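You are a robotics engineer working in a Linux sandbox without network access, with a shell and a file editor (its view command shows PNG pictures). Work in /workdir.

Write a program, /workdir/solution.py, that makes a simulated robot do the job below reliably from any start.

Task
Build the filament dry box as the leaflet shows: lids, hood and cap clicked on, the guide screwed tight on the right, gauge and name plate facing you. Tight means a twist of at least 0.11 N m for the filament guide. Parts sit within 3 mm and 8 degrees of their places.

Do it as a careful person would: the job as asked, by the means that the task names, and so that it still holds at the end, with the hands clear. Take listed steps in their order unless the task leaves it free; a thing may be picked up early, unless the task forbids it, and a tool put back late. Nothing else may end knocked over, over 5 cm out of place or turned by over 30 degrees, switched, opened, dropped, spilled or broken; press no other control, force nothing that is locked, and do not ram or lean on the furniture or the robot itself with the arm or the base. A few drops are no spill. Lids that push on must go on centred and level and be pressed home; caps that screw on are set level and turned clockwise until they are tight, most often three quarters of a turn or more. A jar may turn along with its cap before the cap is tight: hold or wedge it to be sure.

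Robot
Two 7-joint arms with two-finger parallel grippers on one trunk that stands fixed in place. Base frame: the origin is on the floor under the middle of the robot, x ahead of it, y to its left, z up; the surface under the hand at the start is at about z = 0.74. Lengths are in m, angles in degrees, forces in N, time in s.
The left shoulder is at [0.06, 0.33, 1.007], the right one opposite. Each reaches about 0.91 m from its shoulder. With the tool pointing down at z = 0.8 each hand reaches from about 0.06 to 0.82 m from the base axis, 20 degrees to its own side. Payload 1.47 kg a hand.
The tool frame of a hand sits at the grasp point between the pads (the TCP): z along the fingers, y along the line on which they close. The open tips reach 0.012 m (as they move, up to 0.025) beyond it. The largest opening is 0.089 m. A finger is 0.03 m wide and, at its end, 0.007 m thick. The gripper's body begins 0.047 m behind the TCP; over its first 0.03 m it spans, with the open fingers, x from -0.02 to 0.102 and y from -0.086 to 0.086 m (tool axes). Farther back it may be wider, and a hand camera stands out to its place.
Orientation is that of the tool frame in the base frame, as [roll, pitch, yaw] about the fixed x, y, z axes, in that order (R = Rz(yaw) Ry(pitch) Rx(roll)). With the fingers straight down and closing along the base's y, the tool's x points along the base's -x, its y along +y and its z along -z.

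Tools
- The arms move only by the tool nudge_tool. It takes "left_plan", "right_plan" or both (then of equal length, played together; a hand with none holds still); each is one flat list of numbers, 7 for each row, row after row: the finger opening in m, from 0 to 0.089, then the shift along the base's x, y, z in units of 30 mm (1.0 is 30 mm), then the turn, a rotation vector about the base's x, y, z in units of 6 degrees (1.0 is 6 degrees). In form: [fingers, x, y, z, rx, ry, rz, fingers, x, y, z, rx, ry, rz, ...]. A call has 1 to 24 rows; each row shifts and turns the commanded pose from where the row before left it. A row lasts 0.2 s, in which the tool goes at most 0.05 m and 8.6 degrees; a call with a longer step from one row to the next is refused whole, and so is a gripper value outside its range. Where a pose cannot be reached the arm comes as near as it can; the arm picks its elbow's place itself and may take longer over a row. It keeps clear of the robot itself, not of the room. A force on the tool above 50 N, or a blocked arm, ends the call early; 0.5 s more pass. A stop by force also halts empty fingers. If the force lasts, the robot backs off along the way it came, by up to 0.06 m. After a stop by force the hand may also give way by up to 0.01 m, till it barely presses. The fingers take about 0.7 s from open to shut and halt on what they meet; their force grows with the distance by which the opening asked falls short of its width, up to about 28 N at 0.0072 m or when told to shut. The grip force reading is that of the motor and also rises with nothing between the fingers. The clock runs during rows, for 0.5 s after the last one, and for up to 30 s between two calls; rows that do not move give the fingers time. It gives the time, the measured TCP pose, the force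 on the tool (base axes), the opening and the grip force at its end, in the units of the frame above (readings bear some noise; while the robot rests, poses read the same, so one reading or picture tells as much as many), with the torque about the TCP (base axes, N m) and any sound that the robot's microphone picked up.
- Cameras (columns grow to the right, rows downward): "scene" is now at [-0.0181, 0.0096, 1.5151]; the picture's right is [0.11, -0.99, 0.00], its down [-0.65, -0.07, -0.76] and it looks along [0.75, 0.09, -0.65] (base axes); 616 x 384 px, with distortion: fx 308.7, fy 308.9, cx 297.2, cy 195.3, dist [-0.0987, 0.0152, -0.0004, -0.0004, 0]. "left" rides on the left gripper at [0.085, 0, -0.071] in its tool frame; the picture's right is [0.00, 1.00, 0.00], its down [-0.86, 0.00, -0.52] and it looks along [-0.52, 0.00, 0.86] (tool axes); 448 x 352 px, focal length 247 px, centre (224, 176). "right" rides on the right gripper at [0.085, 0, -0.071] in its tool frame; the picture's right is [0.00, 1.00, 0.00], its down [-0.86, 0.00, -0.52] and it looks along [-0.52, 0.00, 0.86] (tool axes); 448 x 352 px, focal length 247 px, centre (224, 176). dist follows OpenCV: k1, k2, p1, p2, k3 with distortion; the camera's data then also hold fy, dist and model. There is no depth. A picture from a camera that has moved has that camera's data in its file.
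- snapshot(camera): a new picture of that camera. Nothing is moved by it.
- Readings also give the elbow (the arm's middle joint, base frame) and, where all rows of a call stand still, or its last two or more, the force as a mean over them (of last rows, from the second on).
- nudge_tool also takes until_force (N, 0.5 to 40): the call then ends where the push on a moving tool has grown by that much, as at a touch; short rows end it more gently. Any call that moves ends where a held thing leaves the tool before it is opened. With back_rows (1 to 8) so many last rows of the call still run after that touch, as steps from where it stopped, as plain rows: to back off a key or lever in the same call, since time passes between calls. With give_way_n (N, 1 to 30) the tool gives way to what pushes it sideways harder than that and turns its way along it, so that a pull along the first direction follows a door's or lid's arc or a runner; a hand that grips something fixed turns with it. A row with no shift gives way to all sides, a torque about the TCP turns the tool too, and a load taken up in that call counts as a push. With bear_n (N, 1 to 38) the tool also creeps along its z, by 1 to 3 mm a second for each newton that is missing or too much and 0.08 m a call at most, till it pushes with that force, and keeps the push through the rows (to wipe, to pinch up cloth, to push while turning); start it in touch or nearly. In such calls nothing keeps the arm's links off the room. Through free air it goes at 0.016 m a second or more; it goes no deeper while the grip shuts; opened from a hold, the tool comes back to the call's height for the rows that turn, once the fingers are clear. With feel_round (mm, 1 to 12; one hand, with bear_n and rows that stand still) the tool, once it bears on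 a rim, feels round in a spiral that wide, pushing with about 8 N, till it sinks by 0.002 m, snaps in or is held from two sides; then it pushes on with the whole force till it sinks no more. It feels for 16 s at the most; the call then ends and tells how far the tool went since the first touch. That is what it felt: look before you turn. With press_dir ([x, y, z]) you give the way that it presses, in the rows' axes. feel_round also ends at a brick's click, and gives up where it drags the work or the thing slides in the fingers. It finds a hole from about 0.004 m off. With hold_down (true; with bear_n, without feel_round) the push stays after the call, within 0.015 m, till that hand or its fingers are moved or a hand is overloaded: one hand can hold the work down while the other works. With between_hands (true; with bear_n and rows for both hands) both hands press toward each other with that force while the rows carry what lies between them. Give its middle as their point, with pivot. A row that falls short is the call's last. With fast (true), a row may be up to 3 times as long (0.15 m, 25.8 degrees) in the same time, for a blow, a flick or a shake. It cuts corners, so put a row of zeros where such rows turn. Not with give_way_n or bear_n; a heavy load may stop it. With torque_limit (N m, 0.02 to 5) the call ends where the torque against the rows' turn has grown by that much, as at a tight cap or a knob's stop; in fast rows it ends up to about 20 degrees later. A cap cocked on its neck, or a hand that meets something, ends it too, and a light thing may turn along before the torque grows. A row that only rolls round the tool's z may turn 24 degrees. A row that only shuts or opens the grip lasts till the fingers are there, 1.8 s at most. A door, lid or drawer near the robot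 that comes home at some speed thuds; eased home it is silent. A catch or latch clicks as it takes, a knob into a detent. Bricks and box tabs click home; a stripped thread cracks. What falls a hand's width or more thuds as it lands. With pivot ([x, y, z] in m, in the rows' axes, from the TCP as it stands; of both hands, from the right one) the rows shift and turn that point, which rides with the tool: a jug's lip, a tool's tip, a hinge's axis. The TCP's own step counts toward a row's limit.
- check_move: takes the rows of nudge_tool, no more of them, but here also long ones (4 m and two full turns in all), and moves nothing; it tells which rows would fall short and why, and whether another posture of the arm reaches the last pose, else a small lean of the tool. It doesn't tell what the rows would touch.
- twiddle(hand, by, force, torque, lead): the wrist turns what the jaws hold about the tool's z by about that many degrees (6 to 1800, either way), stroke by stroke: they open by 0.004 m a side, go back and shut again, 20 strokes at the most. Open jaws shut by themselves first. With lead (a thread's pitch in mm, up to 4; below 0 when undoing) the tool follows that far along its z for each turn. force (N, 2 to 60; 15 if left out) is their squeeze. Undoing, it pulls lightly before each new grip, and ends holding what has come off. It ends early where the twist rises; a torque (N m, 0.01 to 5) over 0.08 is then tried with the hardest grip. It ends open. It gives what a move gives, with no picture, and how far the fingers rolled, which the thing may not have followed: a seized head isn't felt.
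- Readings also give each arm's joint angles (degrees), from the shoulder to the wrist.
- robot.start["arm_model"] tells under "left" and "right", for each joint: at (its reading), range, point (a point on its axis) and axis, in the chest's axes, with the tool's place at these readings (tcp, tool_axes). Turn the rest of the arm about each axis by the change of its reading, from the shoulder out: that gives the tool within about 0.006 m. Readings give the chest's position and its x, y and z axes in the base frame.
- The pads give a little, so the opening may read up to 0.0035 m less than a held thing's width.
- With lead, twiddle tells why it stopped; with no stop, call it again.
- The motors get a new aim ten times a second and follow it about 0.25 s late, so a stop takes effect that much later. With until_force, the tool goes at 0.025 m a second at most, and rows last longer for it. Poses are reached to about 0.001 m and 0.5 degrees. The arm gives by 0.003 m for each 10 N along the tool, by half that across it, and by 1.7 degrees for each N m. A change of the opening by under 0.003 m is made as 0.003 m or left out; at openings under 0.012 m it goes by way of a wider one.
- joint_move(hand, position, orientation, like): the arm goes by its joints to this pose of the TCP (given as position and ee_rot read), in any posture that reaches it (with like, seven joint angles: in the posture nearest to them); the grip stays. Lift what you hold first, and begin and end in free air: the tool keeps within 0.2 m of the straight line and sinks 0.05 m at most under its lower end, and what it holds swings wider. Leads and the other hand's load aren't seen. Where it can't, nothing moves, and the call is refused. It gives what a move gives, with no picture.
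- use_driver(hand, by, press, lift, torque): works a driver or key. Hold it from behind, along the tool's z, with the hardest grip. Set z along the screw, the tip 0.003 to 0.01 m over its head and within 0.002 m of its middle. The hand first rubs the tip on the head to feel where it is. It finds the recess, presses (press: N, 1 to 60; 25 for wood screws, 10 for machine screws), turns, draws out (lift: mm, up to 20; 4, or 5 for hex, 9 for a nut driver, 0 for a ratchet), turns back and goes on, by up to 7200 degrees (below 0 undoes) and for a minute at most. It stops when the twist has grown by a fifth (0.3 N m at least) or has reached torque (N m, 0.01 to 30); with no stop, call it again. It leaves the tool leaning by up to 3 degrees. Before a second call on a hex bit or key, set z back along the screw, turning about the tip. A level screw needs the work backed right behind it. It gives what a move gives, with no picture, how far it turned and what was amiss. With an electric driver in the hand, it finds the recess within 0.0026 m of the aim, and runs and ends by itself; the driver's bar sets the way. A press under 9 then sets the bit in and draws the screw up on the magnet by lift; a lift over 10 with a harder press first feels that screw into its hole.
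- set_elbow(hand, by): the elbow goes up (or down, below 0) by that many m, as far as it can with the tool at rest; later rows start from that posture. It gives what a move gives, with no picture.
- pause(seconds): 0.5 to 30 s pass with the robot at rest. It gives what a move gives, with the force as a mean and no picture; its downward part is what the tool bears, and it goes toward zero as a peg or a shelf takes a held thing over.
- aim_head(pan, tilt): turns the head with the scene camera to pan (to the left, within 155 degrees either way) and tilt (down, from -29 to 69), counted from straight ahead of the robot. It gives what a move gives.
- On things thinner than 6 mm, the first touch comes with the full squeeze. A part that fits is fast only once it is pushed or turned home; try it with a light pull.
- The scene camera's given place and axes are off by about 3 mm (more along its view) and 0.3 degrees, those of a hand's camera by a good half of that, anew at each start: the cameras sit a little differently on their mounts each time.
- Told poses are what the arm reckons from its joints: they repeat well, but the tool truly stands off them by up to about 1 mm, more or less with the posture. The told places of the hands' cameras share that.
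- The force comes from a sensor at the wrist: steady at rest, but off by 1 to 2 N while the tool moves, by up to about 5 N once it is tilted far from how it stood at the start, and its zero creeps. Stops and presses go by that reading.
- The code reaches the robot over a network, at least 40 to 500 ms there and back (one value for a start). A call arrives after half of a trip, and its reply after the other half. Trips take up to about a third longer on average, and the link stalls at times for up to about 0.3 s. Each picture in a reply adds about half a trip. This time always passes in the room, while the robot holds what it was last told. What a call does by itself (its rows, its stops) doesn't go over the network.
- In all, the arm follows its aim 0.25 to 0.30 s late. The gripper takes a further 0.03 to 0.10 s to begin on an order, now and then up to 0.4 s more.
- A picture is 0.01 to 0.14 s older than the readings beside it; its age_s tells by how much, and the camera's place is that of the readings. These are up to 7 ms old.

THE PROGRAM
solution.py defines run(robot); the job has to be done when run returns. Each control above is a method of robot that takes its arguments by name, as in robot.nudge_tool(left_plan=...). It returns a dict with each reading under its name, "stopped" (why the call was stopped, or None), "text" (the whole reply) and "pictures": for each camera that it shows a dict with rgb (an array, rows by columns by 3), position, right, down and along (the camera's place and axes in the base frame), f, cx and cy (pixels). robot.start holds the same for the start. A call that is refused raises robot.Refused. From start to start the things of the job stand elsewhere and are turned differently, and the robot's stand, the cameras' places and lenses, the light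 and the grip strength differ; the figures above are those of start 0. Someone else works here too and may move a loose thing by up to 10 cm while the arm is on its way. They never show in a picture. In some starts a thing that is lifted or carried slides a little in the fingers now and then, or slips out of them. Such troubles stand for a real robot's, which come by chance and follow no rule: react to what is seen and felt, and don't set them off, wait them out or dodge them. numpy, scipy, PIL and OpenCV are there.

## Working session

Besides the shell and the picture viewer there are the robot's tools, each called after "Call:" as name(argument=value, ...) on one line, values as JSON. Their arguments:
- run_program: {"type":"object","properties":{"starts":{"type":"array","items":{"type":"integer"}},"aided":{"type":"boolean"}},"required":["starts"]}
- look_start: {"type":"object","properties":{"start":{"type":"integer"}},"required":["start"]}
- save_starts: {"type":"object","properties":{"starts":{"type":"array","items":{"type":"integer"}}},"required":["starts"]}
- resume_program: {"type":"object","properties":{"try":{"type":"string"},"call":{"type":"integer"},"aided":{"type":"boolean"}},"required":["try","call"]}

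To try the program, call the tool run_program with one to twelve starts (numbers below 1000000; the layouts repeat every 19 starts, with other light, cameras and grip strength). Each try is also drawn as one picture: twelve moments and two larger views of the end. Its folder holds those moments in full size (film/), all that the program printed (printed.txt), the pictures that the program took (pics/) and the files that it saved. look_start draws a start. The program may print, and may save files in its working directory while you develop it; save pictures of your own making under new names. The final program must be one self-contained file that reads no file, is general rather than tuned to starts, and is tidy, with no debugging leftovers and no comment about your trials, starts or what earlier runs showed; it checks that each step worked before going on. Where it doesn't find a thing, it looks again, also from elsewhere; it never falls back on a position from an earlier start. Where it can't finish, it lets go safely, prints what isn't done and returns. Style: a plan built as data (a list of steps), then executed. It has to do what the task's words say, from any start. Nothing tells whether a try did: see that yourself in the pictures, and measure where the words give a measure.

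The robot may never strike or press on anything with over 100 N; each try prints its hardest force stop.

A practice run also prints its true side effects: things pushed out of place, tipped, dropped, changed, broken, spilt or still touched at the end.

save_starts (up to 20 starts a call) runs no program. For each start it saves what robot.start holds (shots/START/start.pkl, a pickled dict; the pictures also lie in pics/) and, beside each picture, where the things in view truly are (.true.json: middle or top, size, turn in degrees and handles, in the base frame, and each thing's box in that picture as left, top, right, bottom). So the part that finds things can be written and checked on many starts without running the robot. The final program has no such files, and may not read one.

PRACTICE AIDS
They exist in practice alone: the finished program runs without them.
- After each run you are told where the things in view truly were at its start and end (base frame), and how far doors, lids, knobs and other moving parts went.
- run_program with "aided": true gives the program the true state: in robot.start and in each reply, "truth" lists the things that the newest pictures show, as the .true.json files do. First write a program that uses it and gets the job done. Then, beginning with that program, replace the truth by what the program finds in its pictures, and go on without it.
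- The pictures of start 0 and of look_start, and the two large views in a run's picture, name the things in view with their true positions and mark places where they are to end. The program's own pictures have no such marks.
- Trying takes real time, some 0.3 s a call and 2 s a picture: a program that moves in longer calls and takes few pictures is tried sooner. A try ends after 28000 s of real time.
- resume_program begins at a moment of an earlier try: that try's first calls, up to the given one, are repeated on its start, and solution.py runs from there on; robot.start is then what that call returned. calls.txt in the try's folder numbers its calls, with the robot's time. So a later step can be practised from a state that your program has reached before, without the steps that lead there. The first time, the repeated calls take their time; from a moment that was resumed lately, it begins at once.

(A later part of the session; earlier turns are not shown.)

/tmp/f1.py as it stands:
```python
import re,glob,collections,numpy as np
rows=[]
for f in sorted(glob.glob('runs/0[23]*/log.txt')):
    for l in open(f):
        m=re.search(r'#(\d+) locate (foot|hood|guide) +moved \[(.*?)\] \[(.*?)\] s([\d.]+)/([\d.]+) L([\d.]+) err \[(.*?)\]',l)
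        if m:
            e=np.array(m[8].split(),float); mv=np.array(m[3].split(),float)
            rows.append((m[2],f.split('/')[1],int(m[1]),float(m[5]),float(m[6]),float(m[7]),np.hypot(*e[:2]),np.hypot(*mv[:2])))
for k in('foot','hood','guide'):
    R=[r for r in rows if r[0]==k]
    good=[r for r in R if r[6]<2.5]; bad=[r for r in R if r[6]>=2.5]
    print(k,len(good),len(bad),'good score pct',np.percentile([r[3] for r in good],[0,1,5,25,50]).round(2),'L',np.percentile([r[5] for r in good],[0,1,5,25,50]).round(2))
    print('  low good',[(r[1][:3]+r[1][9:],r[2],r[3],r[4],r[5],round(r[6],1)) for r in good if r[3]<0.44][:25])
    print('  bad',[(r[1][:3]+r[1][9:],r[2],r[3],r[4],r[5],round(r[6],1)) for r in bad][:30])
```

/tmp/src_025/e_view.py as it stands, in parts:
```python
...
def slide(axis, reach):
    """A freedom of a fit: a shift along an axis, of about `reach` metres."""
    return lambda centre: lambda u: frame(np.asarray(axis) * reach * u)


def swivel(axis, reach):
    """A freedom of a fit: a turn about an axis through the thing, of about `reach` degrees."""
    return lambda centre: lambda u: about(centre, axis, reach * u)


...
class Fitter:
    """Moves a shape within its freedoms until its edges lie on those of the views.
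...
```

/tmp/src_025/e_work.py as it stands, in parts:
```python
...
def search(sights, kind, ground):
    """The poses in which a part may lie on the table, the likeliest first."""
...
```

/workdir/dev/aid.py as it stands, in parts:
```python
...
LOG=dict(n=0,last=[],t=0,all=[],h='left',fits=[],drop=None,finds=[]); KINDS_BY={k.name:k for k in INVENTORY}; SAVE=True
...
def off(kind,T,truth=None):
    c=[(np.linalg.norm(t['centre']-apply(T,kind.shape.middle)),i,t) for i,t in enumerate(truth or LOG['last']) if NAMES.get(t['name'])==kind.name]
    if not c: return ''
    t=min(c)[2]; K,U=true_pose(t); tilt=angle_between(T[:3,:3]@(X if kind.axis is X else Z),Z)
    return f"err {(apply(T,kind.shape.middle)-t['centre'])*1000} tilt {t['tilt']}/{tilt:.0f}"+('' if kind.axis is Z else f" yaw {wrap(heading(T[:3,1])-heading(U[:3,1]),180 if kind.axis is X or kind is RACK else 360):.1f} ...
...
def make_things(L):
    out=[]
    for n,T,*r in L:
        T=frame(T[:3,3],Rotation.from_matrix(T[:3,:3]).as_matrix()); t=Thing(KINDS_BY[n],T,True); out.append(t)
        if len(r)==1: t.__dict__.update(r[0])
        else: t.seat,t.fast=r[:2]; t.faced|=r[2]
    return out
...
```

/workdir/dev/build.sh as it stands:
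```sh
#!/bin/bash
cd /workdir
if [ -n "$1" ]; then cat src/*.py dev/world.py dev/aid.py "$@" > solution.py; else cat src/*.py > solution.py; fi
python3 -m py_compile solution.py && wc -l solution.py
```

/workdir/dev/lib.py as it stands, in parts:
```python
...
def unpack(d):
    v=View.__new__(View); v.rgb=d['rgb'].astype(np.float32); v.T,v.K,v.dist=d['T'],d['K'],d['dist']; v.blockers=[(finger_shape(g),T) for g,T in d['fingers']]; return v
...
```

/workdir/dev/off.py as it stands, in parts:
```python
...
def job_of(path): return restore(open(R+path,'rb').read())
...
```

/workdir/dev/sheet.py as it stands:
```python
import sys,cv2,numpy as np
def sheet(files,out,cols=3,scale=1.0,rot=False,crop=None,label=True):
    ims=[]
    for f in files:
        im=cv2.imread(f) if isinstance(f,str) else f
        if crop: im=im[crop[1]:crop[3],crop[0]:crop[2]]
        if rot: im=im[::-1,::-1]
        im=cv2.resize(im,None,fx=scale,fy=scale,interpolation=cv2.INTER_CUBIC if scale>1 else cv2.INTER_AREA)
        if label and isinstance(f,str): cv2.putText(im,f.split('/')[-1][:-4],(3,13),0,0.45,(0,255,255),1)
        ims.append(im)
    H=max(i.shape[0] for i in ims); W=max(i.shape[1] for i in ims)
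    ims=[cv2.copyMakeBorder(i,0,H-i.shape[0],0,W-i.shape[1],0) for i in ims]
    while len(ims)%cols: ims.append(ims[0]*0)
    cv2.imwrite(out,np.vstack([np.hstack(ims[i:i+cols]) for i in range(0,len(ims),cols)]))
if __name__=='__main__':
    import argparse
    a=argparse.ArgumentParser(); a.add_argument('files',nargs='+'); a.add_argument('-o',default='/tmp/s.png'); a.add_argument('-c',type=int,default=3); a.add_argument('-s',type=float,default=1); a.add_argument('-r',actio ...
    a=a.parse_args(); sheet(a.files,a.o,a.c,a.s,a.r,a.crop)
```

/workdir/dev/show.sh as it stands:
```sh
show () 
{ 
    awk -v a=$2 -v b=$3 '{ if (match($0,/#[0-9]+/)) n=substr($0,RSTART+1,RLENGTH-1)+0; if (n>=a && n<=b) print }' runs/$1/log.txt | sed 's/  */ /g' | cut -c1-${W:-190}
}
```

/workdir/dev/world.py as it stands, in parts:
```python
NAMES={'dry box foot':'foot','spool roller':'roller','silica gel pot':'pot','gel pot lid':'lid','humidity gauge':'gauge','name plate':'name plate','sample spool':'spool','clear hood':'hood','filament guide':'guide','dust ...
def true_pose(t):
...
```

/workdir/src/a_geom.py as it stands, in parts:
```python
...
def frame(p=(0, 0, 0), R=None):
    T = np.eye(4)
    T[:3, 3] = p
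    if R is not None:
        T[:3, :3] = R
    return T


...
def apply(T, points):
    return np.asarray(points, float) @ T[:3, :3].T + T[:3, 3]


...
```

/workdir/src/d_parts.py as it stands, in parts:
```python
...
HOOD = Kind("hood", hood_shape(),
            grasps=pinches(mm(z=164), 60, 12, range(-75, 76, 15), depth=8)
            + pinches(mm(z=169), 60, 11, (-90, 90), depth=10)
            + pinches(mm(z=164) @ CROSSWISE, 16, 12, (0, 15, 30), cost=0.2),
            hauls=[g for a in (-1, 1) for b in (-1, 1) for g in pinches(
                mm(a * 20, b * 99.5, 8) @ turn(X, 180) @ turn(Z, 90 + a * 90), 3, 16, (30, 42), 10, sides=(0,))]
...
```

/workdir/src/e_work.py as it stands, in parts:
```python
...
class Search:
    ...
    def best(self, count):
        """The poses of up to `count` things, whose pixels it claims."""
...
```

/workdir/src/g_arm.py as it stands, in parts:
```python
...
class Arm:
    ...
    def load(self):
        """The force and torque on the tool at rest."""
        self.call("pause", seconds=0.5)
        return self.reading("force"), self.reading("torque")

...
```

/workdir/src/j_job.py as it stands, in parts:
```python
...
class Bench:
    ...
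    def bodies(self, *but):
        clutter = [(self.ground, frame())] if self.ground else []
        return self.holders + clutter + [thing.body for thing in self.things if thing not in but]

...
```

View /tmp/s.png

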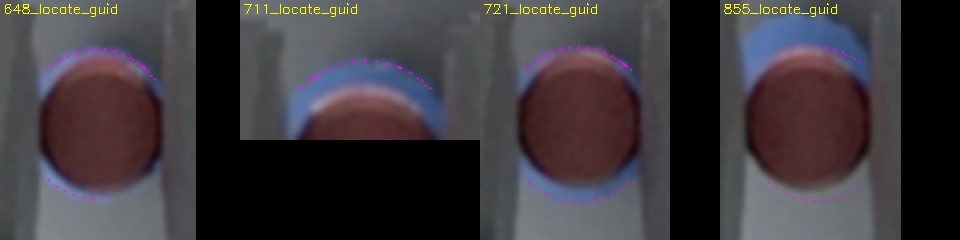

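```bash
cd /workdir; cat src/g_arm.py; grep -n "def carry" -A 32 src/f_plan.py
```

```text
# ---------------------------------------------------------------- the arms

STILL = (np.zeros(3), np.zeros(3))
LIGHT_PUSH, STEADY_PUSH = 11.0, 28.0
TIGHT = 0.11
PITCH = 0.0015


class Arm:
    """One arm with its fingers and camera. Both arms share `state`, the robot's last readings."""

    def __init__(self, robot, hand, state, shoulder):
        self.robot, self.hand, self.state, self.shoulder = robot, hand, state, shoulder
        self.opening = OPEN
        self.mount, self.table = MOUNT, None
        self.snaps, self.popped = 0, False

    def reading(self, name):
        return np.array(self.state[f"{self.hand}_{name}"], float)

    @property
    def pose(self):
        return frame(self.reading("position"), Rotation.from_euler("xyz", self.reading("ee_rot"), degrees=True).as_matrix())

    @property
    def q(self):
        return self.reading("joint angles")

    @property
    def gap(self):
        return float(self.reading("finger_gap"))

    def call(self, control, **arguments):
        try:
            reply = getattr(self.robot, control)(**arguments)
        except self.robot.Refused as refusal:
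            raise Trouble(f"the {self.hand} arm refused a move: {refusal}") from refusal
        self.state.update(reply)
        heard = str(reply.get("heard"))
        self.snaps += "snap" in heard or "click" in heard
        self.popped |= "pop" in heard
        return reply["stopped"]

    def nudge(self, steps, **options):
        """Plays rows of (shift, turn). True if they ended at a touch that `options` ask for."""
        rows = [float(v) for move, spin in steps for v in (self.opening, *np.divide(move, 0.03), *np.divide(spin, 6))]
        stopped = self.call("nudge_tool", **{f"{self.hand}_plan": rows}, **options)
        if stopped and not (options and ("as much as was asked" in stopped or "blocked" in stopped)):
            raise Trouble(f"the {self.hand} arm was {stopped}")
        return bool(stopped)

    def follow(self, poses, stride=0.03, rest=2, **options):
        steps = []
        for A, B in zip([self.pose] + list(poses), poses):
            move, spin = B[:3, 3] - A[:3, 3], twist_between(A, B)
            count = int(max(np.linalg.norm(move) / stride, np.linalg.norm(spin) / 7)) + 1
            steps += [(move / count, spin / count)] * count
        steps += [STILL] * rest
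        return any(self.nudge(steps[k:k + 24], **options) for k in range(0, len(steps), 24))

    def settle(self, pose):
        """Goes to a pose near by and works off what is left of the way."""
        for _ in range(2):
            self.follow([pose], 0.015)
            if distance(self.pose, pose) < 0.0008:
                return
        if distance(self.pose, pose) > 0.003:
            raise Trouble(f"the {self.hand} arm falls short")

    def jump(self, pose, q):
        euler = Rotation.from_matrix(pose[:3, :3]).as_euler("xyz", degrees=True)
        stopped = self.call("joint_move", hand=self.hand, position=pose[:3, 3].tolist(),
                            orientation=euler.tolist(), like=np.round(q, 1).tolist())
        if stopped:
            raise Trouble(f"the {self.hand} arm was {stopped}")

    def fingers(self, opening):
        self.opening = float(np.clip(opening, 0, OPEN))
        self.nudge([STILL] * 2)

    def holds(self, width):
        return width - 0.005 < self.gap < width + 0.003 and self.reading("finger_force") > 8

    def look(self):
        view = View(self.robot.snapshot(camera=self.hand)["pictures"][self.hand])
        return view.moved(self.pose @ self.mount, [(finger_shape(self.gap), self.pose)])

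    def calibrate(self, views):
        """Finds where the camera sits from the finger tips in its views, and gives those views corrected."""
        fit = Fitter([view.moved(MOUNT) for view in views], finger_outline(self.gap), frame(),
                     [slide(axis, 0.005) for axis in MOUNT[:3, :3].T]).best()
        before, self.mount, self.table = self.mount, inverse(fit.T) @ MOUNT, table_colour(views)
        return [view.moved(view.T @ inverse(before) @ self.mount, view.blockers) for view in views]

    def load(self):
        """The force and torque on the tool at rest."""
        self.call("pause", seconds=0.5)
        return self.reading("force"), self.reading("torque")

    def lower(self, depth, wiggle):
        """Sets a held thing down by about `depth`, with a `wiggle` where it catches. Gives the way left."""
        zero, floor, force = self.load()[0], self.pose[2, 3] - depth, np.zeros(3)
        for radius in (0.0007, 0.0012, 0.0018, 0.0018) * wiggle + (None,):
            if force[2] < 1.5:
                self.follow([shift(z=floor - 0.004 - self.pose[2, 3]) @ self.pose], 0.003, until_force=2.5)
                force = self.load()[0] - zero
            if self.pose[2, 3] - floor < 0.0018 or radius is None:
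                break
            ring = radius * np.array([(0, 0, 0)] + [Y, -X, -Y, X, Y, -X, -Y] + [(0, 0, 0)])
            sway = np.outer((0, 1, 1, -1, -1, 1, -1, 0, 0), Z)
            lean = 0.0003 * force * [1, 1, 0] - 0.001 * (3.5 - force[2]) * Z
            self.nudge([(lean, 0 * Z), *zip(np.diff(ring, axis=0), np.diff(sway, axis=0))] + [STILL] * 3)
            force = self.reading("force") - zero
        return self.pose[2, 3] - floor

    def press(self, depth, limit, slant):
        """Goes down by `depth`, or until something snaps or it bears `limit` newtons. True if it bore that.

        For each newton beyond a light push it also pushes sideways by `slant`; it yields to other side forces.
        Under load the arm bends away from its shoulder; each step makes up for that.
        The last of the force comes in one stroke along the same course, as the arm does not keep up so hard a push.
        """
        zero, snaps, floor = self.load()[0], self.snaps, self.pose[2, 3] - depth
        if not self.follow([shift(z=-depth) @ self.pose], 0.003, until_force=3):
            return False
        aim, course, blocked = self.pose[:3, 3], np.zeros(3), False
        brace, force = 0.25 * unit((self.shoulder - aim) * [1, 1, 0]), self.load()[0] - zero
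        while self.pose[2, 3] > floor and self.snaps == snaps:
            if blocked or force[2] > STEADY_PUSH:
                move, blocked = 0.05 * unit(course), False
                if self.nudge([(move / 10, 0 * Z)] * 10, until_force=min(limit - force[2], 40)):
                    return True
            else:
                beyond = max(0.0, force[2] - LIGHT_PUSH)
                way = brace * (force[2] > 2) + slant * (beyond > 0) - Z
                move = 0.0004 * (force * [1, 1, 0] + beyond * slant) + 0.004 * way
                course, blocked = course + move, self.nudge([(move, 0 * Z)] + [STILL] * 3, until_force=15)
            aim, force = self.pose[:3, 3] if blocked else aim + move, self.reading("force") - zero
        self.nudge([((self.pose[:3, 3] - aim) / 3, 0 * Z)] * 3 + [STILL] * 2)
        return False

    def swing(self, centre, angle, aside=(0, 0, 0)):
        """Turns the hand about the vertical through `centre`."""
        count = int(abs(angle) / 5) + 1
        points = [apply(about(centre, Z, a), self.pose[:3, 3]) for a in np.linspace(0, angle, count + 1)]
        self.nudge([(move + np.divide(aside, count), Z * angle / count) for move in np.diff(points, axis=0)] + [STILL] * 3)

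    def twist(self, centre):
        """The torque on the tool about the vertical through `centre`."""
        return (self.reading("torque") + np.cross(self.pose[:3, 3] - centre, self.reading("force")))[2]

    def tighten(self, centre, angle, width):
        """Grips a screw-on part and turns it clockwise by up to `angle`, yielding sideways. True if it is tight."""
        free_force, free_twist = self.load()[0], self.twist(centre)
        self.fingers(width - 0.012)
        if not self.holds(width):
            raise Trouble("the grip for screwing failed")
        twists = [0.0] * 4
        while angle > 0 and twists[-1] < 2.7 * TIGHT and np.mean(twists[-4:]) < 2 * TIGHT:
            step = min(angle, 9.0 if max(twists[-2:]) < TIGHT else 2.5)
            self.swing(centre, -step, 0.00012 * (self.reading("force") - free_force))
            twists.append(self.twist(centre) - free_twist)
            angle -= step
        return twists[-1] >= 2.7 * TIGHT or np.mean(twists[-4:]) >= 2 * TIGHT
139:    def carry(self, hand, q, start, goal, kind, grip, width, bodies):
140-        """Tool poses that carry a part, low over all in the way, from one tool pose to above another.
141-
142-        `grip` is the part's frame in the tool's.
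143-        """
144-        middle = grip @ frame(kind.shape.middle)
145-        A, B = start @ middle, goal @ middle
146-        for long_way in (False, True):
147-            angle = np.linalg.norm(twist_between(A, B))
148-            if long_way and angle < 100:
149-                break
150-            count = int(max(distance(A, B) / 0.02, abs(360 * long_way - angle) / 8)) + 2
151-            line_of = [between(A, B, share, long_way) for share in np.linspace(0, 1, count)]
152-            heights = []
153-            for T in line_of:
154-                tool = frame((0, 0, min(A[2, 3], B[2, 3]) - T[2, 3])) @ T @ inverse(middle)
155-                for lift in np.arange(0, 0.35, 0.008):
156-                    raised = shift(z=lift) @ tool
157-                    points = apply(raised @ grip, kind.points)
158-                    if not (points[:, 2].min() < TABLE + 0.012 or crowded(points, 0.010, bodies)
159-                            or hand_hits(raised, width, bodies, 0.008)):
160-                        break
161-                heights.append(min(A[2, 3], B[2, 3]) + lift)
162-            heights[0], heights[-1] = max(heights[0], A[2, 3] + 0.012), max(heights[-1], B[2, 3] + 0.012)
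163-            heights = np.minimum(np.maximum.accumulate(heights), np.maximum.accumulate(heights[::-1])[::-1])
164-            last = heights[-1]
165-            heights = ndimage.maximum_filter1d(heights, 3)
166-            path = [shift(z=z - T[2, 3]) @ T @ inverse(middle) for z, T in zip(np.r_[heights, last], line_of + [B])]
167-            if self.track(hand, q, [between(start, path[0], 0.5)] + path + [goal], bodies) is not None:
168-                return path
169-        return None
170-
171-    def transfer(self, kind, start, goal, picks, places, bodies, tries=12):
```

```bash
cd /workdir; sed -n 60,199p src/d_parts.py
```

```text
                 usual=(frame(),), rests=(frame(),), yaws=range(0, 180, 15), proud=0.0):
        self.name, self.shape, self.turns, self.axis = name, shape, np.array(turns), axis
        self.grasps, self.spare, self.hauls, self.yaws, self.proud = list(grasps), list(spare), hauls, yaws, proud
        self.usual, self.rests = ([shift(z=TABLE - (shape.corners @ R[2, :3]).min()) @ R for R in ways]
                                  for ways in (usual, rests))
        self.points = shape.surface(min(0.012, shape.radius / 4))
        self.large = shape.radius > 0.05

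    def stands_round(self, T):
        """Whether a turn about the vertical leaves the part the same in this pose."""
        return self.axis is not None and abs(T[2, :3] @ self.axis) > 0.99

    def end_for_end(self, T):
        return T @ about(self.shape.middle, X, 180)

    def levelled(self, T):
        """The same pose, with a round part turned about its axis until its y is level."""
        if self.axis is None or self.stands_round(T):
            return T
        axis = T[:3, :3] @ self.axis
        return frame(T[:3, 3]) @ turn(Z, heading(axis)) @ turn(Y, angle_between(axis, Z) - angle_between(self.axis, Z))


def foot_shape():
    solids = painted(DARK, box((-54.7, 54.8), (-106.5, 106.5), (0, 10), "plain"),
                     box((-74.8, -54), (-107.5, 107.5), (0, 9)), or_else=GREY)
    lines, circles = rectangle(0, 0, 49.4, 101.4, 10), []
    for x, y, outer, inner, top, lip in ((0, 0, (54.8, 106.5), (49.4, 101.4), 17, 14.4),
                                         (-26, -75, (10.6, 20.6), (7.4, 17.4), 17.8, 16.3),
                                         (-65.8, 0, (7.6, 28.5), (4.7, 25.4), 16.3, 14.8)):
        solids += walls(x, y, outer, inner, (9, lip), "plain")
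        solids += walls(x, y, outer, np.array(outer) - 1.5, (lip, top), "plain")
        lines += rectangle(x, y, *outer, top) + rectangle(x, y, *inner, lip)
    lines += rectangle(0, 0, 55.5, 107.8, 1)
    for x, y in RINGS:
        solids.append(cylinder(18.6, (10, 17.7), x, y, "glass", bore=15.5))
        circles += [(x, y, 17.7, 18.6), (x, y, 15.7, 15.5)]
    for x, y in itertools.product((-31, 31), (-34, 34)):
        solids += [box((x - 3, x + 3), (y + s * 4.5, y + s * 10), (10, 31.5)) for s in (-1, 1)]
        solids.append(box((x - 3, x + 3), (y - 10, y + 10), (10, 22.5)))
    return Shape(solids, lines, circles)


def hood_shape():
    outer, inner = (48.4, 100.3), (46.4, 98.3)
    solids = painted(ORANGE, box((-7.8, 7.8), (-29.2, 29.2), (149.6, 172)))
    solids += painted(DARK, box((-48.4, 48.4), (-100.3, 100.3), (147.6, 149.6)), or_else=GREY)
    solids += painted(YELLOW, cylinder(9, (149.6, 153), 0, -71.8), cylinder(4, (153, 163), 0, -71.8), or_else=ORANGE)
    solids += [box((a * 45.4, a * 48.4), (b * 97.3, b * 100.3), (9.5, 147.6)) for a in (-1, 1) for b in (-1, 1)]
    solids += walls(0, 0, outer, inner, (0, 9.5), "plain") + walls(0, 0, outer, inner, (9.5, 147.6), "glass")
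    return Shape(solids, rectangle(0, 0, *outer, 0) + rectangle(0, 0, *outer, 9.5))


RINGS = ((22, 77), (22, -77), (-22, 77))
ROUND = [turn(Z, a) for a in range(0, 360, 15)]
LEANS = (0, 8, 15, 22, 30, 38, 45)
CROSSWISE = turn(Z, 90)

ROUND_RESTS = (frame(), turn(Y, 90), turn(Y, 180))
BLOCK_RESTS = (frame(), turn(Y, 90), turn(X, 90))
HOOD_RESTS = (frame(), turn(Y, -90), turn(Y, 90))
ALL_YAWS = range(0, 360, 15)

FOOT = Kind("foot", foot_shape(), yaws=range(-75, 91, 15))
ROLLER = Kind("roller",
              Shape(painted(ORANGE, drum(10, (-24, 24)), drum(14, (-26.5, -24)), drum(14, (24, 26.5)))
                    + [drum(4, (-34, 34))]),
              [turn(Z, 0), turn(Z, 180)], X, pinches(frame(), 20, 13, (0, 8, 15, 21, 26), sides=(0,)),
              [g for a in (-40, -20, 0, 20, 40) for g in pinches(turn(X, a), 20, 7, (-25, 0, 25), cost=0.6, sides=(0,))],
              usual=[mm(z=8.5)])
POT = Kind("pot",
           Shape(painted(WHITE | GREY, cylinder(15, (0, 33.5)), cylinder(12, (33.5, 39.5)), or_else=ORANGE)
                 + painted(ORANGE, cylinder(9.3, (39.4, 39.5)))),
           ROUND, Z, pinches(mm(z=27), 30, 10, LEANS, sides=(0,)), all_round(mm(z=19.7), 30, 30, 39.5),
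           rests=ROUND_RESTS, yaws=ALL_YAWS)
LID = Kind("lid",
           Shape(painted(TEAL, cylinder(15.45, (0, 10.3))) + [cylinder(14.8, (10.3, 10.9))],
                 circles=[(0, 0, 0, 12.2)] + [(0, 0, 10.9, r + side) for r in (3.1, 6.6, 10.1) for side in (-0.5, 0.5)]),
           ROUND, Z, pinches(mm(z=8), 31.2, 6.3, LEANS, sides=(0,)), all_round(mm(z=5.45), 31.2, 31, 10.9),
           rests=ROUND_RESTS, yaws=ALL_YAWS, proud=1.2)
GAUGE = Kind("gauge", Shape(painted(WHITE | GREY, box((-7, 7), (-17, 17), (0, 32)))),
             grasps=pinches(mm(z=26) @ CROSSWISE, 14, 12, (-15, 0, 15, 30), cost=0.1)
             + pinches(mm(z=28), 34, 6.5, (-15,) + LEANS),
             spare=all_round(mm(z=16), 34, 14, 32) + all_round(mm(z=16) @ CROSSWISE, 14, 34, 32), rests=BLOCK_RESTS)
PLATE = Kind("name plate", Shape(painted(YELLOW, box((-4, 4), (-25, 25), (0, 24)))),
             grasps=pinches(mm(z=18) @ CROSSWISE, 8, 7, (-15, 0, 15, 30)) + pinches(mm(z=18), 50, 9, (-15,) + LEANS),
             spare=all_round(mm(z=12), 50, 8, 24) + all_round(mm(z=12) @ CROSSWISE, 8, 50, 24), rests=BLOCK_RESTS)
SPOOL = Kind("spool",
             Shape(painted(GREEN, drum(52, (-19, 19), 26))
                   + painted(GREEN, drum(60, (-22, -19), 26), drum(60, (19, 22), 26), or_else=DARK)),
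             [turn(Z, a) @ turn(X, b) for a in (0, 180) for b in range(0, 360, 20)], X,
             pinches(mm(z=43) @ CROSSWISE, 44, 17, (0, 20, 40), depth=10, sides=(0,)),
             [g for s in (-1, 1) for g in pinches(mm(-20.5, s * 38, 2.4), 44, 22, (60, 72), 18, 1.0, (0,))],
             usual=[mm(z=6)], rests=(frame(), turn(Y, 90)))
HOOD = Kind("hood", hood_shape(),
            grasps=pinches(mm(z=164), 60, 12, range(-75, 76, 15), depth=8)
            + pinches(mm(z=169), 60, 11, (-90, 90), depth=10)
            + pinches(mm(z=164) @ CROSSWISE, 16, 12, (0, 15, 30), cost=0.2),
            hauls=[g for a in (-1, 1) for b in (-1, 1) for g in pinches(
                mm(a * 20, b * 99.5, 8) @ turn(X, 180) @ turn(Z, 90 + a * 90), 3, 16, (30, 42), 10, sides=(0,))]
            + [g for a in (-20, 20) for g in pinches(mm(z=173) @ turn(Z, a), 61, 16, (90,), 16)],
            usual=HOOD_RESTS, rests=HOOD_RESTS, yaws=ALL_YAWS, proud=1.2)
GUIDE = Kind("guide",
             Shape(painted(BLUE, cylinder(11.8, (0, 11)), cylinder(13, (11, 21)), cylinder(5, (21, 30))),
                   circles=[(0, 0, 0, 4.7)]),
             ROUND, Z, pinches(mm(z=16), 26, 11, LEANS, depth=5, sides=(0,)), all_round(mm(z=15), 26, 26, 30),
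             rests=ROUND_RESTS[:2], yaws=ALL_YAWS, proud=4.8)
CAP = Kind("cap",
           Shape(painted(RED, cylinder(8.95, (0, 14.6)), cylinder(7.5, (14.6, 16), look="plain")),
                 circles=[(0, 0, 0, 5.3), (0, 0, 16, 7.5)]),
           ROUND, Z, pinches(mm(z=11), 18, 8, LEANS, sides=(0,)),
           all_round(mm(z=8), 18, 18, 16) + pinches(mm(z=11), 18, 8, (90,), 5),
           rests=ROUND_RESTS, yaws=ALL_YAWS, proud=1.2)
MARKED = (GAUGE, PLATE)

RACK = Kind("roller rack", Shape(painted(WHITE | GREY, box((-38, 38), (-60, 60), (0, 5)), or_else=DARK)
                                 + [box((a * 28, a * 35), (b * 24, b * 46), (5, 23), "plain")
                                    for a in (-1, 1) for b in (-1, 1)]))
SPOOL_HOLDER = Shape(painted(WHITE | GREY, box((-30, 30), (-52, 52), (-66, -39))))


class Thing:
    """A part and where it was last seen; once built in, its seat and whether it has been made fast.

    It is `sure` while it is known how it lies, `upset` if that had to be found out anew,
    and `faced` once the marks on its front have been seen.
    """

    def __init__(self, kind, T, sure):
        self.kind, self.T, self.sure, self.upset = kind, T, sure, False
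        self.seat, self.pressed, self.fast, self.faced = None, False, False, kind not in MARKED

    @property
    def body(self):
        tippy = self.seat is None and self.kind in (SPOOL, HOOD)
        return self.kind.shape.with_berth(0.004 * tippy), self.T

    @property
    def centre(self):
        return apply(self.T, self.kind.shape.middle)
```

```bash
cd /workdir; cat > /tmp/f2.py <<'E'
import re,glob,collections,numpy as np
for f in sorted(glob.glob('runs/03[068]*/log.txt')):
    step=None; out=[]; held=None
    for l in open(f):
        m=re.match(r'== (\w+) (\w+)',l)
        if m: step=m[1]+' '+m[2]
        if step!='place guide': continue
        m=re.search(r'#(\d+) (locate|held) (\w+) +moved \[(.*?)\] \[(.*?)\] s([\d.]+)/([\d.]+) L([\d.]+) err \[(.*?)\].*?(yaw (\S+))?\s*(SLID)?$',l)
        if m and m[2]=='held': held=np.array(m[9].split(),float)
        if m and m[3]=='hood' and held is not None:
            e=np.array(m[9].split(),float)-held; yaw=float(m[11]); e[0]+=np.radians(yaw)*71.8
            out.append(f"#{m[1]} rel[{e[0]:.1f} {e[1]:.1f}] y{yaw} s{m[6]}"); held=None
        m=re.search(r'down left (\S+)',l)
        if m: out.append('L'+m[1])
        m=re.search(r'result guide (\[.*?\])',l)
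        if m: out.append(re.sub(' +',' ',m[1]))
    print(f.split('/')[1][:3],f.split('/')[1][9:],' '.join(out)[:170])
E
python3 /tmp/f2.py
```

```text
030 100 #388 rel[0.7 -1.0] y0.2 s0.72 L-0.2 [ 0.8 -71.4 167.1]
030 101 #374 rel[-0.6 0.0] y0.0 s0.82 L-0.1 [ 0.3 -71.4 167.1]
030 102 #486 rel[1.4 -0.9] y0.4 s0.76 L-2.1 [ 0.8 -71.4 167.1]
030 105 #441 rel[0.5 -0.6] y-0.2 s0.63 L-0.2 [ -0. -71.2 167.1]
030 106 #447 rel[0.2 -0.8] y-0.1 s0.89 L-0.1 [ -0.5 -71.6 167.1]
030 107 #380 rel[-0.2 0.1] y-0.5 s0.59 L-0.4 [ -0.6 -71.6 167.1]
030 108 #380 rel[-0.2 -0.4] y0.1 s0.76 L-0.4 [ 0.5 -70.7 167.1]
030 112 #485 rel[-0.3 -0.3] y-0.2 s0.89 L-0.6 [ -0.1 -71.7 167.1]
030 77 #386 rel[0.5 -0.3] y0.1 s0.67 L-0.1 [ -0. -71.6 167.1]
030 80 #378 rel[0.4 -0.3] y-0.0 s0.77 L-0.6 [ 0.4 -72.2 167.1]
030 97 #370 rel[-0.9 -0.3] y-0.1 s0.87 L0.0 [ 0.4 -72. 167.1]
030 98 #458 rel[-0.7 -0.5] y-0.2 s0.83 L-0.2 [ -0.8 -70.7 167.1]
036 101 
038 114 #423 rel[0.0 -0.2] y-0.0 s0.87 L-0.2 [ 0.3 -71.1 167.1]
038 115 #537 rel[-0.6 -0.6] y0.1 s0.67 L-0.3 [ -0.3 -71. 167.1]
038 116 #418 rel[0.1 0.2] y0.0 s0.90 L-0.6 [ 0.2 -72.1 167.1]
038 117 #447 rel[-0.4 -0.6] y0.0 s0.90 L0.1 [ -0.7 -71.7 167.1]
038 122 
038 123 #559 rel[-2.0 -0.2] y-0.3 s0.78 L-0.8 [ 1.9 -72.2 167.1]
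038 124 #448 rel[1.1 -0.4] y0.5 s0.63 L0.0 [ 0.4 -72. 167.1]
038 128 #388 rel[-1.3 -0.1] y0.2 s0.81 L-0.6 [ 0.6 -71.8 167.1]
038 129 #385 rel[0.9 0.6] y-0.1 s0.63 L-0.7 [ -0.1 -72.4 167.1]
038 130 #385 rel[-0.6 0.4] y-0.2 s0.88 L-0.0 [ -0.9 -71.4 167.1]
038 131 #435 rel[0.1 -0.4] y-0.1 s0.88 L-0.3 [ 0.1 -72. 167.1]
038 132 #418 rel[-0.2 0.3] y-1.6 s0.77 L-0.1 [ -1.2 -71.6 167.1]
```

```bash
cd /workdir; cat >> /tmp/f1.py <<'E'
print('-----')
for k in('foot','hood'):
    print(k,[(r[1][:3]+'_'+r[1][9:],r[2],r[3],r[4],round(float(r[6]),1)) for r in rows if r[0]==k and r[6]>4.5 and r[3]>0.28])
E
python3 /tmp/f1.py | sed -n '/-----/,$p' | cut -c1-2200; python3 dev/sheet.py runs/038_start124/{335,338,347,379,382}_locate_hood.jpg runs/038_start124/39*_held_hood.jpg -o /tmp/s.png -c 3 -s 1; . dev/show.sh; W=150 show 038_start124 330 410 | grep -E "plan|locate|held|down|result|hood"
```

```text
-----
foot [('025_66', 151, 0.31, 0.55, 8.8)]
hood [('030_105', 323, 0.32, 0.74, 51.9), ('030_98', 750, 0.77, 0.11, 5.0), ('030_98', 760, 0.72, 0.12, 4.7), ('030_98', 770, 0.68, 0.13, 4.7), ('030_98', 780, 0.7, 0.12, 5.4), ('030_98', 857, 0.73, 0.23, 5.3), ('030_98', 859, 0.73, 0.22, 5.9), ('030_98', 869, 0.74, 0.24, 5.7), ('030_98', 879, 0.77, 0.24, 4.8), ('030_98', 954, 0.77, 0.11, 4.6), ('030_98', 956, 0.77, 0.11, 5.0), ('030_98', 966, 0.69, 0.12, 5.1), ('030_98', 977, 0.69, 0.12, 4.8), ('030_98', 1048, 0.76, 0.22, 5.6), ('030_98', 1058, 0.71, 0.23, 6.3), ('030_98', 1068, 0.74, 0.24, 5.4), ('030_98', 1078, 0.74, 0.24, 5.7), ('030_98', 1152, 0.73, 0.23, 5.4), ('030_98', 1154, 0.73, 0.22, 6.1), ('030_98', 1164, 0.69, 0.23, 7.0), ('030_98', 1174, 0.73, 0.24, 6.2), ('038_115', 426, 0.37, 0.83, 6.4), ('038_115', 461, 0.39, 0.82, 6.1), ('038_124', 335, 0.68, 0.84, 5.0), ('038_124', 338, 0.6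, 0.6, 5.3), ('038_124', 347, 0.39, 0.84, 8.0), ('038_124', 379, 0.51, 0.55, 7.4), ('038_124', 382, 0.42, 0.47, 6.6), ('038_129', 317, 0.5, 0.83, 5.2), ('038_129', 320, 0.57, 0.7, 5.0)]
== place hood 330 586.9 cpu 48
 #330 plan hood r37 lean 48/48 open 0.027/0.027 q [-16 26 7 118 78 39 52] to [ 705.3 -490.8 788.4] VIA tilt 90 cpu 4
 #335 locate hood moved [2.4 4.4 0. ] [0. 0. 0.4] s0.68/0.84 L0.22 err [ 1.1 4.9 -0.6] tilt 90/90 yaw 1.1 
 #335 plan hood r37 lean 48/48 open 0.027/0.027 q [-16 27 6 117 78 39 52] to [ 707.8 -486. 788.4] VIA tilt 90 cpu 3
 #338 locate hood moved [0.4 1.3 0. ] [-0. -0. -0.2] s0.60/0.60 L0.21 err [ 1.8 5. -0.6] tilt 90/90 yaw 0.9 
 #343 plan hood r19 lean 45/45 open 0.084/0.072 q [ 22 63 -13 58 -32 78 -60] to [ 600. -400. 740.] VIA tilt 0 cpu 2
 #347 locate hood moved [ -1.9 -13.3 0. ] [-0. -0. 1.8] s0.39/0.84 L0.59 err [-2.8 -7.5 -0.4] tilt 90/90 yaw 0.3 
the hood is not where it was; looking again
 #375 found hood m0 [ 709.3 -404.3 788.4] err [ 0.3 0.7 -0.6] tilt 90/90 yaw -0.0
 #375 stock cpu 29 foot err [-0.8 0.2 -0.3] tilt 0/0 yaw 0.2 unsure ['roller rack', 'hood']
== place hood 376 707.0 cpu 89
 #376 plan hood r20 lean 30/60 open 0.084/0.072 q [ 16 53 -9 70 -25 66 -67] to [ 600. -500. 740.] VIA tilt 0 cpu 2
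 #379 locate hood moved [-2.3 -7.6 0. ] [0. 0. 0.5] s0.51/0.55 L0.63 err [-2.8 -6.9 -0.6] tilt 90/90 yaw 0.5 
 #379 plan hood r20 lean 30/60 open 0.084/0.072 q [ 16 51 -9 73 -25 64 -67] to [ 600. -500. 740.] VIA tilt 0 cpu 2
 #382 locate hood moved [-0.7 1. 0. ] [ 0. 0. -0.5] s0.42/0.47 L0.43 err [-2.8 -6. -0.6] tilt 90/90 yaw -0.0 
 #387 held hood moved [ 0.6 -2.3 1. ] [-0.3 -0.5 0.1] s0.87/0.59 L0.42 err [-0.4 0.2 -0.8] tilt 1/1 yaw 0.3 
 #392 down left -0.8
 #394 plan hood r7 lean 30/30 open 0.084/0.072 q [ -1 30 -7 87 -25 77 121] to [709.2 0.2 751.2] cpu 1
 #398 locate foot moved [ 0.1 -0. 0. ] [0. 0. 0.] s0.56/0.56 L0.47 err [-0.7 0.1 -0.3] tilt 0/0 yaw 0.2 
 #402 locate hood moved [ 1.7 -0.1 0. ] [-0. 0. -0.2] s0.66/0.92 L0.63 err [ 1.7 -0.1 -0. ] tilt 0/0 yaw -0.4 
 #402 plan hood r7 lean 30/30 open 0.084/0.072 q [ -1 31 -7 86 -24 77 121] to [709.2 0.2 751.2] cpu 0
 #405 locate hood moved [-0.9 0.2 0. ] [-0. 0. -0.] s0.60/0.82 L0.48 err [ 0.8 0.1 -0. ] tilt 0/0 yaw -0.4 
 #410 held hood moved [-0.9 0.3 1. ] [-0.1 0.6 0.2] s0.77/0.83 L0.56 err [-0.9 1.7 1.7] tilt 1/1 yaw 0.2 [ WARN:0@0.017] global loadsave.cpp:275 findDecoder imread_('runs/038_start124/39*_held_hood.jpg'): can't open/read file: check file path/integrity
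Traceback (most recent call last):
  File "/workdir/dev/sheet.py", line 18, in <module>
    a=a.parse_args(); sheet(a.files,a.o,a.c,a.s,a.r,a.crop)
                      ~~~~~^^^^^^^^^^^^^^^^^^^^^^^^^^^^^^^^
  File "/workdir/dev/sheet.py", line 8, in sheet
    im=cv2.resize(im,None,fx=scale,fy=scale,interpolation=cv2.INTER_CUBIC if scale>1 else cv2.INTER_AREA)
cv2.error: OpenCV(4.12.0) /io/opencv/modules/imgproc/src/resize.cpp:4208: error: (-215:Assertion failed) !ssize.empty() in function 'resize'
```

View /tmp/s.png

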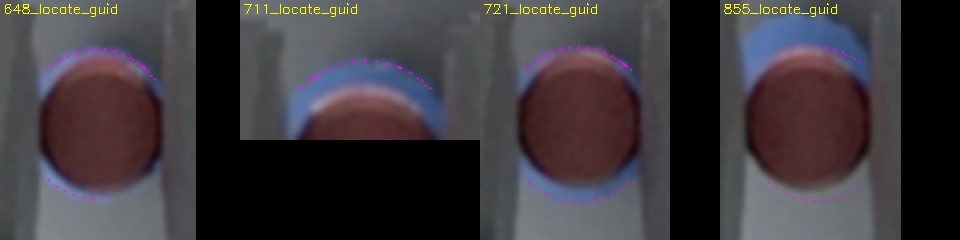

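```bash
cd /workdir; python3 dev/sheet.py runs/038_start124/{335,338,347,379,382}_locate_hood.jpg runs/038_start129/317_locate_hood.jpg -o /tmp/s.png -c 3 -s 1
```

```text
(no output)
```

View /tmp/s.png

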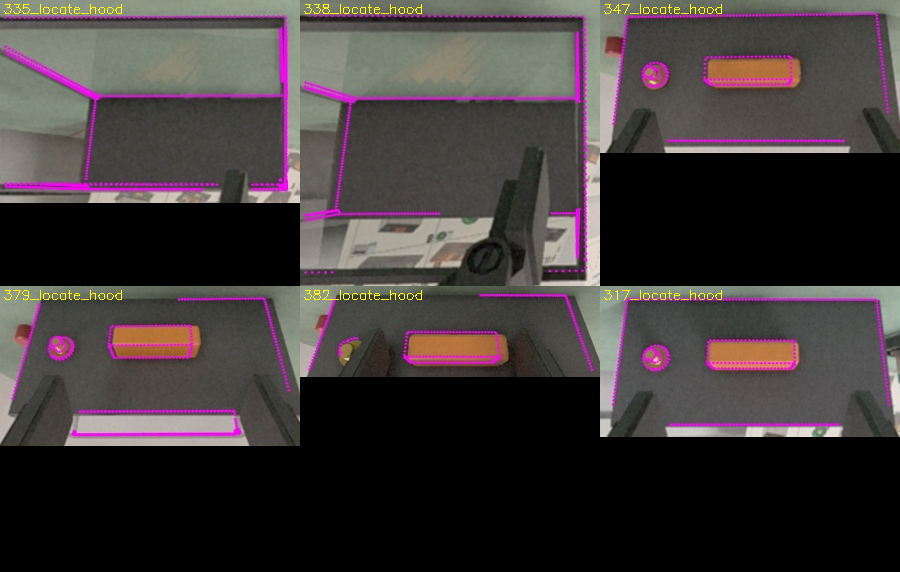

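```bash
cd /workdir; cat dev/off.py; cat /tmp/c2.py | head -30
```

```text
exec(open('/workdir/dev/lib.py').read())
_ov=overlay
exec(open('/workdir/dev/aid.py').read())
import os; os.makedirs('/tmp/w',exist_ok=True); os.chdir('/tmp/w'); R='/workdir/runs/'
def job_of(path): return restore(open(R+path,'rb').read())
def sights_of(d): 
    vs=[unpack(v) for v in d['views']]; tb=list(d['tables'])+[table_colour([vs[-1]])]
    return [Patches(v,t) for v,t in zip(vs,tb)]
def restock(path):
    d=pickle.load(open(R+path,'rb')); job=restore(open(sorted(glob.glob(R+path.split('/')[0]+'/state_*'))[0],'rb').read())
    job.things=make_things(d['things']); LOG['all']=[d['truth']]; LOG['n']=int(path[-7:-4]); job.take_stock(sights_of(d)); return job
exec(open('/workdir/dev/off.py').read())
job=job_of('030_start98/state_030.pkl')
out=[]
for f in sorted(glob.glob(R+'030*/*_held_cap.pkl')+glob.glob(R+'02[0-5]*/*_held_cap.pkl')):
    d=pickle.load(open(f,'rb')); g=f.replace('held_cap','locate_hood')
    if not os.path.exists(g): continue
    h=pickle.load(open(g,'rb'))
    job.things=make_things(d['things']); v=unpack(d['view']); LOG['last']=d['truth']
    guide=[t for t in job.things if t.kind is GUIDE][0]; cap=job.things[d['i']]
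    tr={NAMES.get(t['name']):np.array(t['centre']) for t in d['truth']}
    if 'guide' not in tr or 'cap' not in tr: continue
    fit=Fitter([v],GUIDE.shape,guide.T,[slide(X,.005),slide(Y,.005)],others=job.bodies(guide)).best()
    ce=(cap.centre-tr['cap'])[:2]*1000
    ge=(apply(fit.T,GUIDE.shape.middle)-tr['guide'])*1000
    he=(apply(h['pose'],np.array([0,-.0718,0]))-tr['guide'])[:2]*1000
    sight=job.sight(guide,types.SimpleNamespace(table=d['table']),v)
    print(f[14:-13],'byguide',ge[:2]-ce,'byhood',he-ce,f'z {ge[2]:.1f} s{fit.score:.2f}/{fit.share:.2f} L{likeness([sight],GUIDE.shape,fit.T):.2f}')
```

```bash
cd /workdir; dev/build.sh dev/none.py >/dev/null; cat > /tmp/h5.py <<'E'
exec(open('/workdir/dev/off.py').read())
job=job_of('030_start98/state_030.pkl')
import sys
for f in sorted(glob.glob(R+'038*/*_locate_hood.pkl')+glob.glob(R+'030*/*_locate_hood.pkl')):
    d=pickle.load(open(f,'rb'))
    job.things=make_things(d['things']); th=job.things[d['i']]
    if abs(th.T[2,2])>0.5: continue
    v=unpack(d['view']); LOG['last']=d['truth']
    tr=[t for t in d['truth'] if NAMES.get(t['name'])=='hood']
    if not tr: continue
    K,U=true_pose(tr[0]); c=np.array(tr[0]['centre'])
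    if np.linalg.norm(c-th.centre)>0.02: continue
    o=job.bodies(th); s=f[14:-16].replace('_start','_')
    wide=[slide(X,.012),slide(Y,.012),swivel(Z,8.4)]
    T0=frame((c-th.centre)*[1,1,0])@d['pose']
    for nm,T,w,nar in(('old',d['ref'],wide,[]),('z',d['ref'],wide,[slide(Z,.002)]),('zt',d['ref'],wide,[slide(Z,.002),swivel(X,.7),swivel(Y,.7)])):
        fit=Fitter([v],HOOD.shape,T,w,nar,others=o).best()
        s+=f" | {nm} {fit.score:.2f} {(apply(fit.T,HOOD.shape.middle)-c)*1000}"
    print(s)
E
python3 /tmp/h5.py | sed 's/  */ /g'
```

```text
030_100/321 | old 0.72 [ 0.2 -1.6 -0.6] | z 0.74 [ 0.2 -1.5 -0.2] | zt 0.74 [ 0.2 -1.5 -0.2]
030_100/324 | old 0.63 [-0.3 -2.1 -0.6] | z 0.73 [ 0.3 -1.1 0.4] | zt 0.74 [ 0.3 -1.1 0.5]
030_101/306 | old 0.71 [-1.2 -1.6 -0.6] | z 0.72 [-1.1 -1.4 -0.3] | zt 0.71 [-1.1 -1.4 -0.3]
030_101/309 | old 0.64 [-0.9 -1.6 -0.6] | z 0.73 [-0.6 -1.1 0.3] | zt 0.72 [-0.6 -1. 0.4]
030_102/419 | old 0.55 [ 0.3 -0.7 -0.6] | z 0.63 [ 0.1 -0.6 0.2] | zt 0.66 [-0.2 -0.6 0.1]
030_102/422 | old 0.60 [ 0.1 -0.7 -0.6] | z 0.62 [-0. -0.7 -0.1] | zt 0.68 [ 0.1 -0.8 -0.1]
030_105/355 | old 0.69 [ 1.4 1.8 -0.6] | z 0.83 [0.3 0.6 0.1] | zt 0.84 [0.2 0.7 0.1]
030_105/358 | old 0.78 [ 0.2 1.1 -0.6] | z 0.86 [ 0. 0.9 -0.1] | zt 0.88 [-0.1 0.8 -0.2]
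030_105/367 | old 0.48 [-1.8 -1.2 -1. ] | z 0.57 [-0.8 -0.7 -0. ] | zt 0.63 [-0.8 -0.6 -0.1]
030_105/370 | old 0.61 [-1.8 -1.1 -1. ] | z 0.70 [-0.9 -0.5 -0.4] | zt 0.77 [-1. -0.6 -0.6]
030_106/367 | old 0.88 [-1. 0.4 -0.6] | z 0.90 [-1.5 0.8 -0.3] | zt 0.92 [-1.6 0.9 -0.4]
030_106/370 | old 0.80 [-1.2 -0.8 -0.6] | z 0.82 [-2. -0.3 -0.3] | zt 0.84 [-2.8 0.2 -0.2]
030_106/379 | old 0.65 [-0.7 1.1 -0.8] | z 0.65 [-0.7 1.1 -0.8] | zt 0.78 [-0.7 0.9 0.1]
030_106/382 | old 0.62 [-0.3 2. -0.8] | z 0.75 [-0.3 1. 0.2] | zt 0.75 [-0.3 1. 0.2]
030_107/315 | old 0.65 [ 0.2 1.6 -0.6] | z 0.81 [ 0.3 1.2 -0. ] | zt 0.81 [ 0.4 1.2 -0. ]
030_107/318 | old 0.64 [ 0.3 1.2 -0.6] | z 0.76 [ 0.3 1. -0.2] | zt 0.82 [0.3 0.9 0.1]
030_108/305 | old 0.49 [ 0.8 1.4 -0.6] | z 0.55 [0.6 1.3 0.6] | zt 0.57 [0.7 1.4 0.1]
030_108/309 | old 0.58 [ 0.8 1.6 -0.6] | z 0.60 [ 1. 1.2 -0.1] | zt 0.61 [ 0.9 1.3 -0.1]
030_108/313 | old 0.61 [ 0.8 1.6 -0.6] | z 0.62 [ 0.7 1.5 -0.3] | zt 0.63 [ 0.8 1.8 -1.2]
030_108/316 | old 0.64 [ 0.7 1.7 -0.6] | z 0.64 [ 0.7 1.7 -0.6] | zt 0.65 [ 0.7 1.6 -0.4]
030_80/308 | old 0.54 [ 0.7 -1.9 -0.6] | z 0.63 [ 0.4 -0.6 0.6] | zt 0.65 [ 0.3 -0.7 0.6]
030_80/311 | old 0.53 [ 1. -1.1 -0.6] | z 0.62 [ 0.7 -0.5 0.4] | zt 0.61 [ 0.4 -0.4 0.4]
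030_97/303 | old 0.57 [ 2.2 -0.3 -0.6] | z 0.69 [1. 0.5 0.8] | zt 0.70 [0.9 0.6 0.8]
030_97/306 | old 0.55 [ 1. 1.5 -0.6] | z 0.69 [0.9 0.6 0.5] | zt 0.71 [0.9 0.5 0.5]
030_98/386 | old 0.45 [ 0.7 -1.6 -0.6] | z 0.60 [ 0.5 -0.8 -1.4] | zt 0.60 [ 0.6 -0.9 -1.4]
030_98/389 | old 0.45 [ 0.6 -1.3 -0.6] | z 0.57 [ 0.3 -0.8 -1.3] | zt 0.61 [ 0.3 -0.9 -1.3]
038_114/310 | old 0.72 [-0.2 -0.6 -0.6] | z 0.92 [-1.5 0.7 0.1] | zt 0.92 [-1.5 0.8 0.1]
038_114/313 | old 0.76 [-1.5 1.1 -0.6] | z 0.89 [-1.6 1.2 0.2] | zt 0.90 [-2. 1.5 0.2]
038_114/354 | old 0.62 [-0.4 1.5 -0.6] | z 0.68 [-0.5 1.4 0.4] | zt 0.74 [-0.5 1.3 -0.2]
038_114/357 | old 0.64 [-0.9 1.9 -0.6] | z 0.76 [-0.6 1.4 0.1] | zt 0.76 [-0.6 1.4 0. ]
038_116/351 | old 0.55 [ 1.2 -0.2 -0.6] | z 0.64 [0.8 0.4 0.5] | zt 0.67 [0.6 0.4 0.3]
038_116/354 | old 0.59 [ 0.5 0.1 -0.6] | z 0.59 [ 0.5 0.1 -0.6] | zt 0.65 [ 0.7 0.4 -0.5]
038_117/378 | old 0.52 [ 1.9 1. -0.6] | z 0.63 [ 0.2 -0. 0.3] | zt 0.63 [ 0.2 -0. 0.3]
038_117/381 | old 0.46 [ 1.8 0.7 -0.6] | z 0.61 [0.5 0. 0.2] | zt 0.61 [ 0.2 -0.1 0.3]
038_123/477 | old 0.61 [ 1.4 -0.7 -0.6] | z 0.68 [-1. -0.5 1. ] | zt 0.72 [ 0.2 -0.6 0.4]
038_123/480 | old 0.69 [ 1.7 -1. -0.6] | z 0.82 [-0.3 -1.1 0.5] | zt 0.84 [ 1.1 -1. 0.1]
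038_123/490 | old 0.60 [-0.9 -2.9 -0.8] | z 0.62 [-0.7 -2.8 -0.4] | zt 0.62 [-0.7 -2.8 -0.4]
038_123/493 | old 0.57 [-0.7 -2.4 -0.8] | z 0.60 [-0.6 -2.4 -0.1] | zt 0.66 [-0.6 -2.2 0.2]
038_124/335 | old 0.68 [ 1.1 4.9 -0.6] | z 0.68 [ 1.3 5.1 -0.8] | zt 0.70 [ 1.5 5.3 -0.8]
038_124/338 | old 0.65 [ 5.2 9.2 -0.6] | z 0.65 [ 5.5 9.6 -0.9] | zt 0.73 [1.3 1.6 1. ]
038_124/347 | old 0.40 [-2.8 -7.5 -0.4] | z 0.43 [-1. -4.4 1. ] | zt 0.61 [ 0.3 -2. 1.9]
038_124/379 | old 0.51 [-2.8 -6.9 -0.6] | z 0.52 [-1.8 -5.3 0.2] | zt 0.71 [ 0.6 -0.9 1.9]
038_124/382 | old 0.42 [-2.8 -5.9 -0.6] | z 0.43 [-2.7 -5.8 -0.5] | zt 0.43 [-2.6 -5.7 -0.4]
038_128/319 | old 0.63 [ 1.6 1.7 -0.6] | z 0.70 [-0. 1.1 0.7] | zt 0.70 [0. 1.1 0.7]
038_128/322 | old 0.55 [ 1. 1.2 -0.6] | z 0.66 [0.2 0.8 0.4] | zt 0.68 [0.2 0.6 0.4]
038_129/317 | old 0.50 [ 4.9 -1.6 -0.6] | z 0.85 [ 2.1 -1.3 0.6] | zt 0.85 [ 2.1 -1.3 0.6]
038_129/320 | old 0.57 [ 4.7 -1.6 -0.6] | z 0.81 [ 1.8 -0.9 0.2] | zt 0.82 [ 1.8 -0.9 0.4]
038_130/304 | old 0.54 [ 0.3 2.3 -0.6] | z 0.58 [0.3 1.9 0.1] | zt 0.61 [ 0.3 2. -0.5]
038_130/307 | old 0.56 [ 0.3 2. -0.6] | z 0.65 [-0.4 1. 0.9] | zt 0.64 [-0.5 0.9 0.9]
038_130/316 | old 0.47 [ 0.6 0.7 -0.3] | z 0.51 [-0. 0.3 0.2] | zt 0.52 [0.1 0.4 0.1]
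038_130/319 | old 0.45 [ 0. 0.6 -0.3] | z 0.51 [-0.7 0.4 0.1] | zt 0.54 [-0.1 0.1 0. ]
038_132/330 | old 0.81 [-1.6 1.5 -0.6] | z 0.82 [-1.1 1.1 -0.4] | zt 0.85 [-1.1 1.1 -0.3]
038_132/333 | old 0.82 [-0.9 0.7 -0.6] | z 0.83 [-0.9 0.7 -0.7] | zt 0.88 [-1.2 0.9 -0.7]
038_132/342 | old 0.56 [ 1. 2.2 -1.4] | z 0.62 [ 0.5 1.3 -0.6] | zt 0.72 [ 0.5 1.3 -0.8]
038_132/345 | old 0.49 [ 2.1 3.2 -1.4] | z 0.74 [0.3 1.2 0. ] | zt 0.80 [ 0.4 1.6 -0.6]
```

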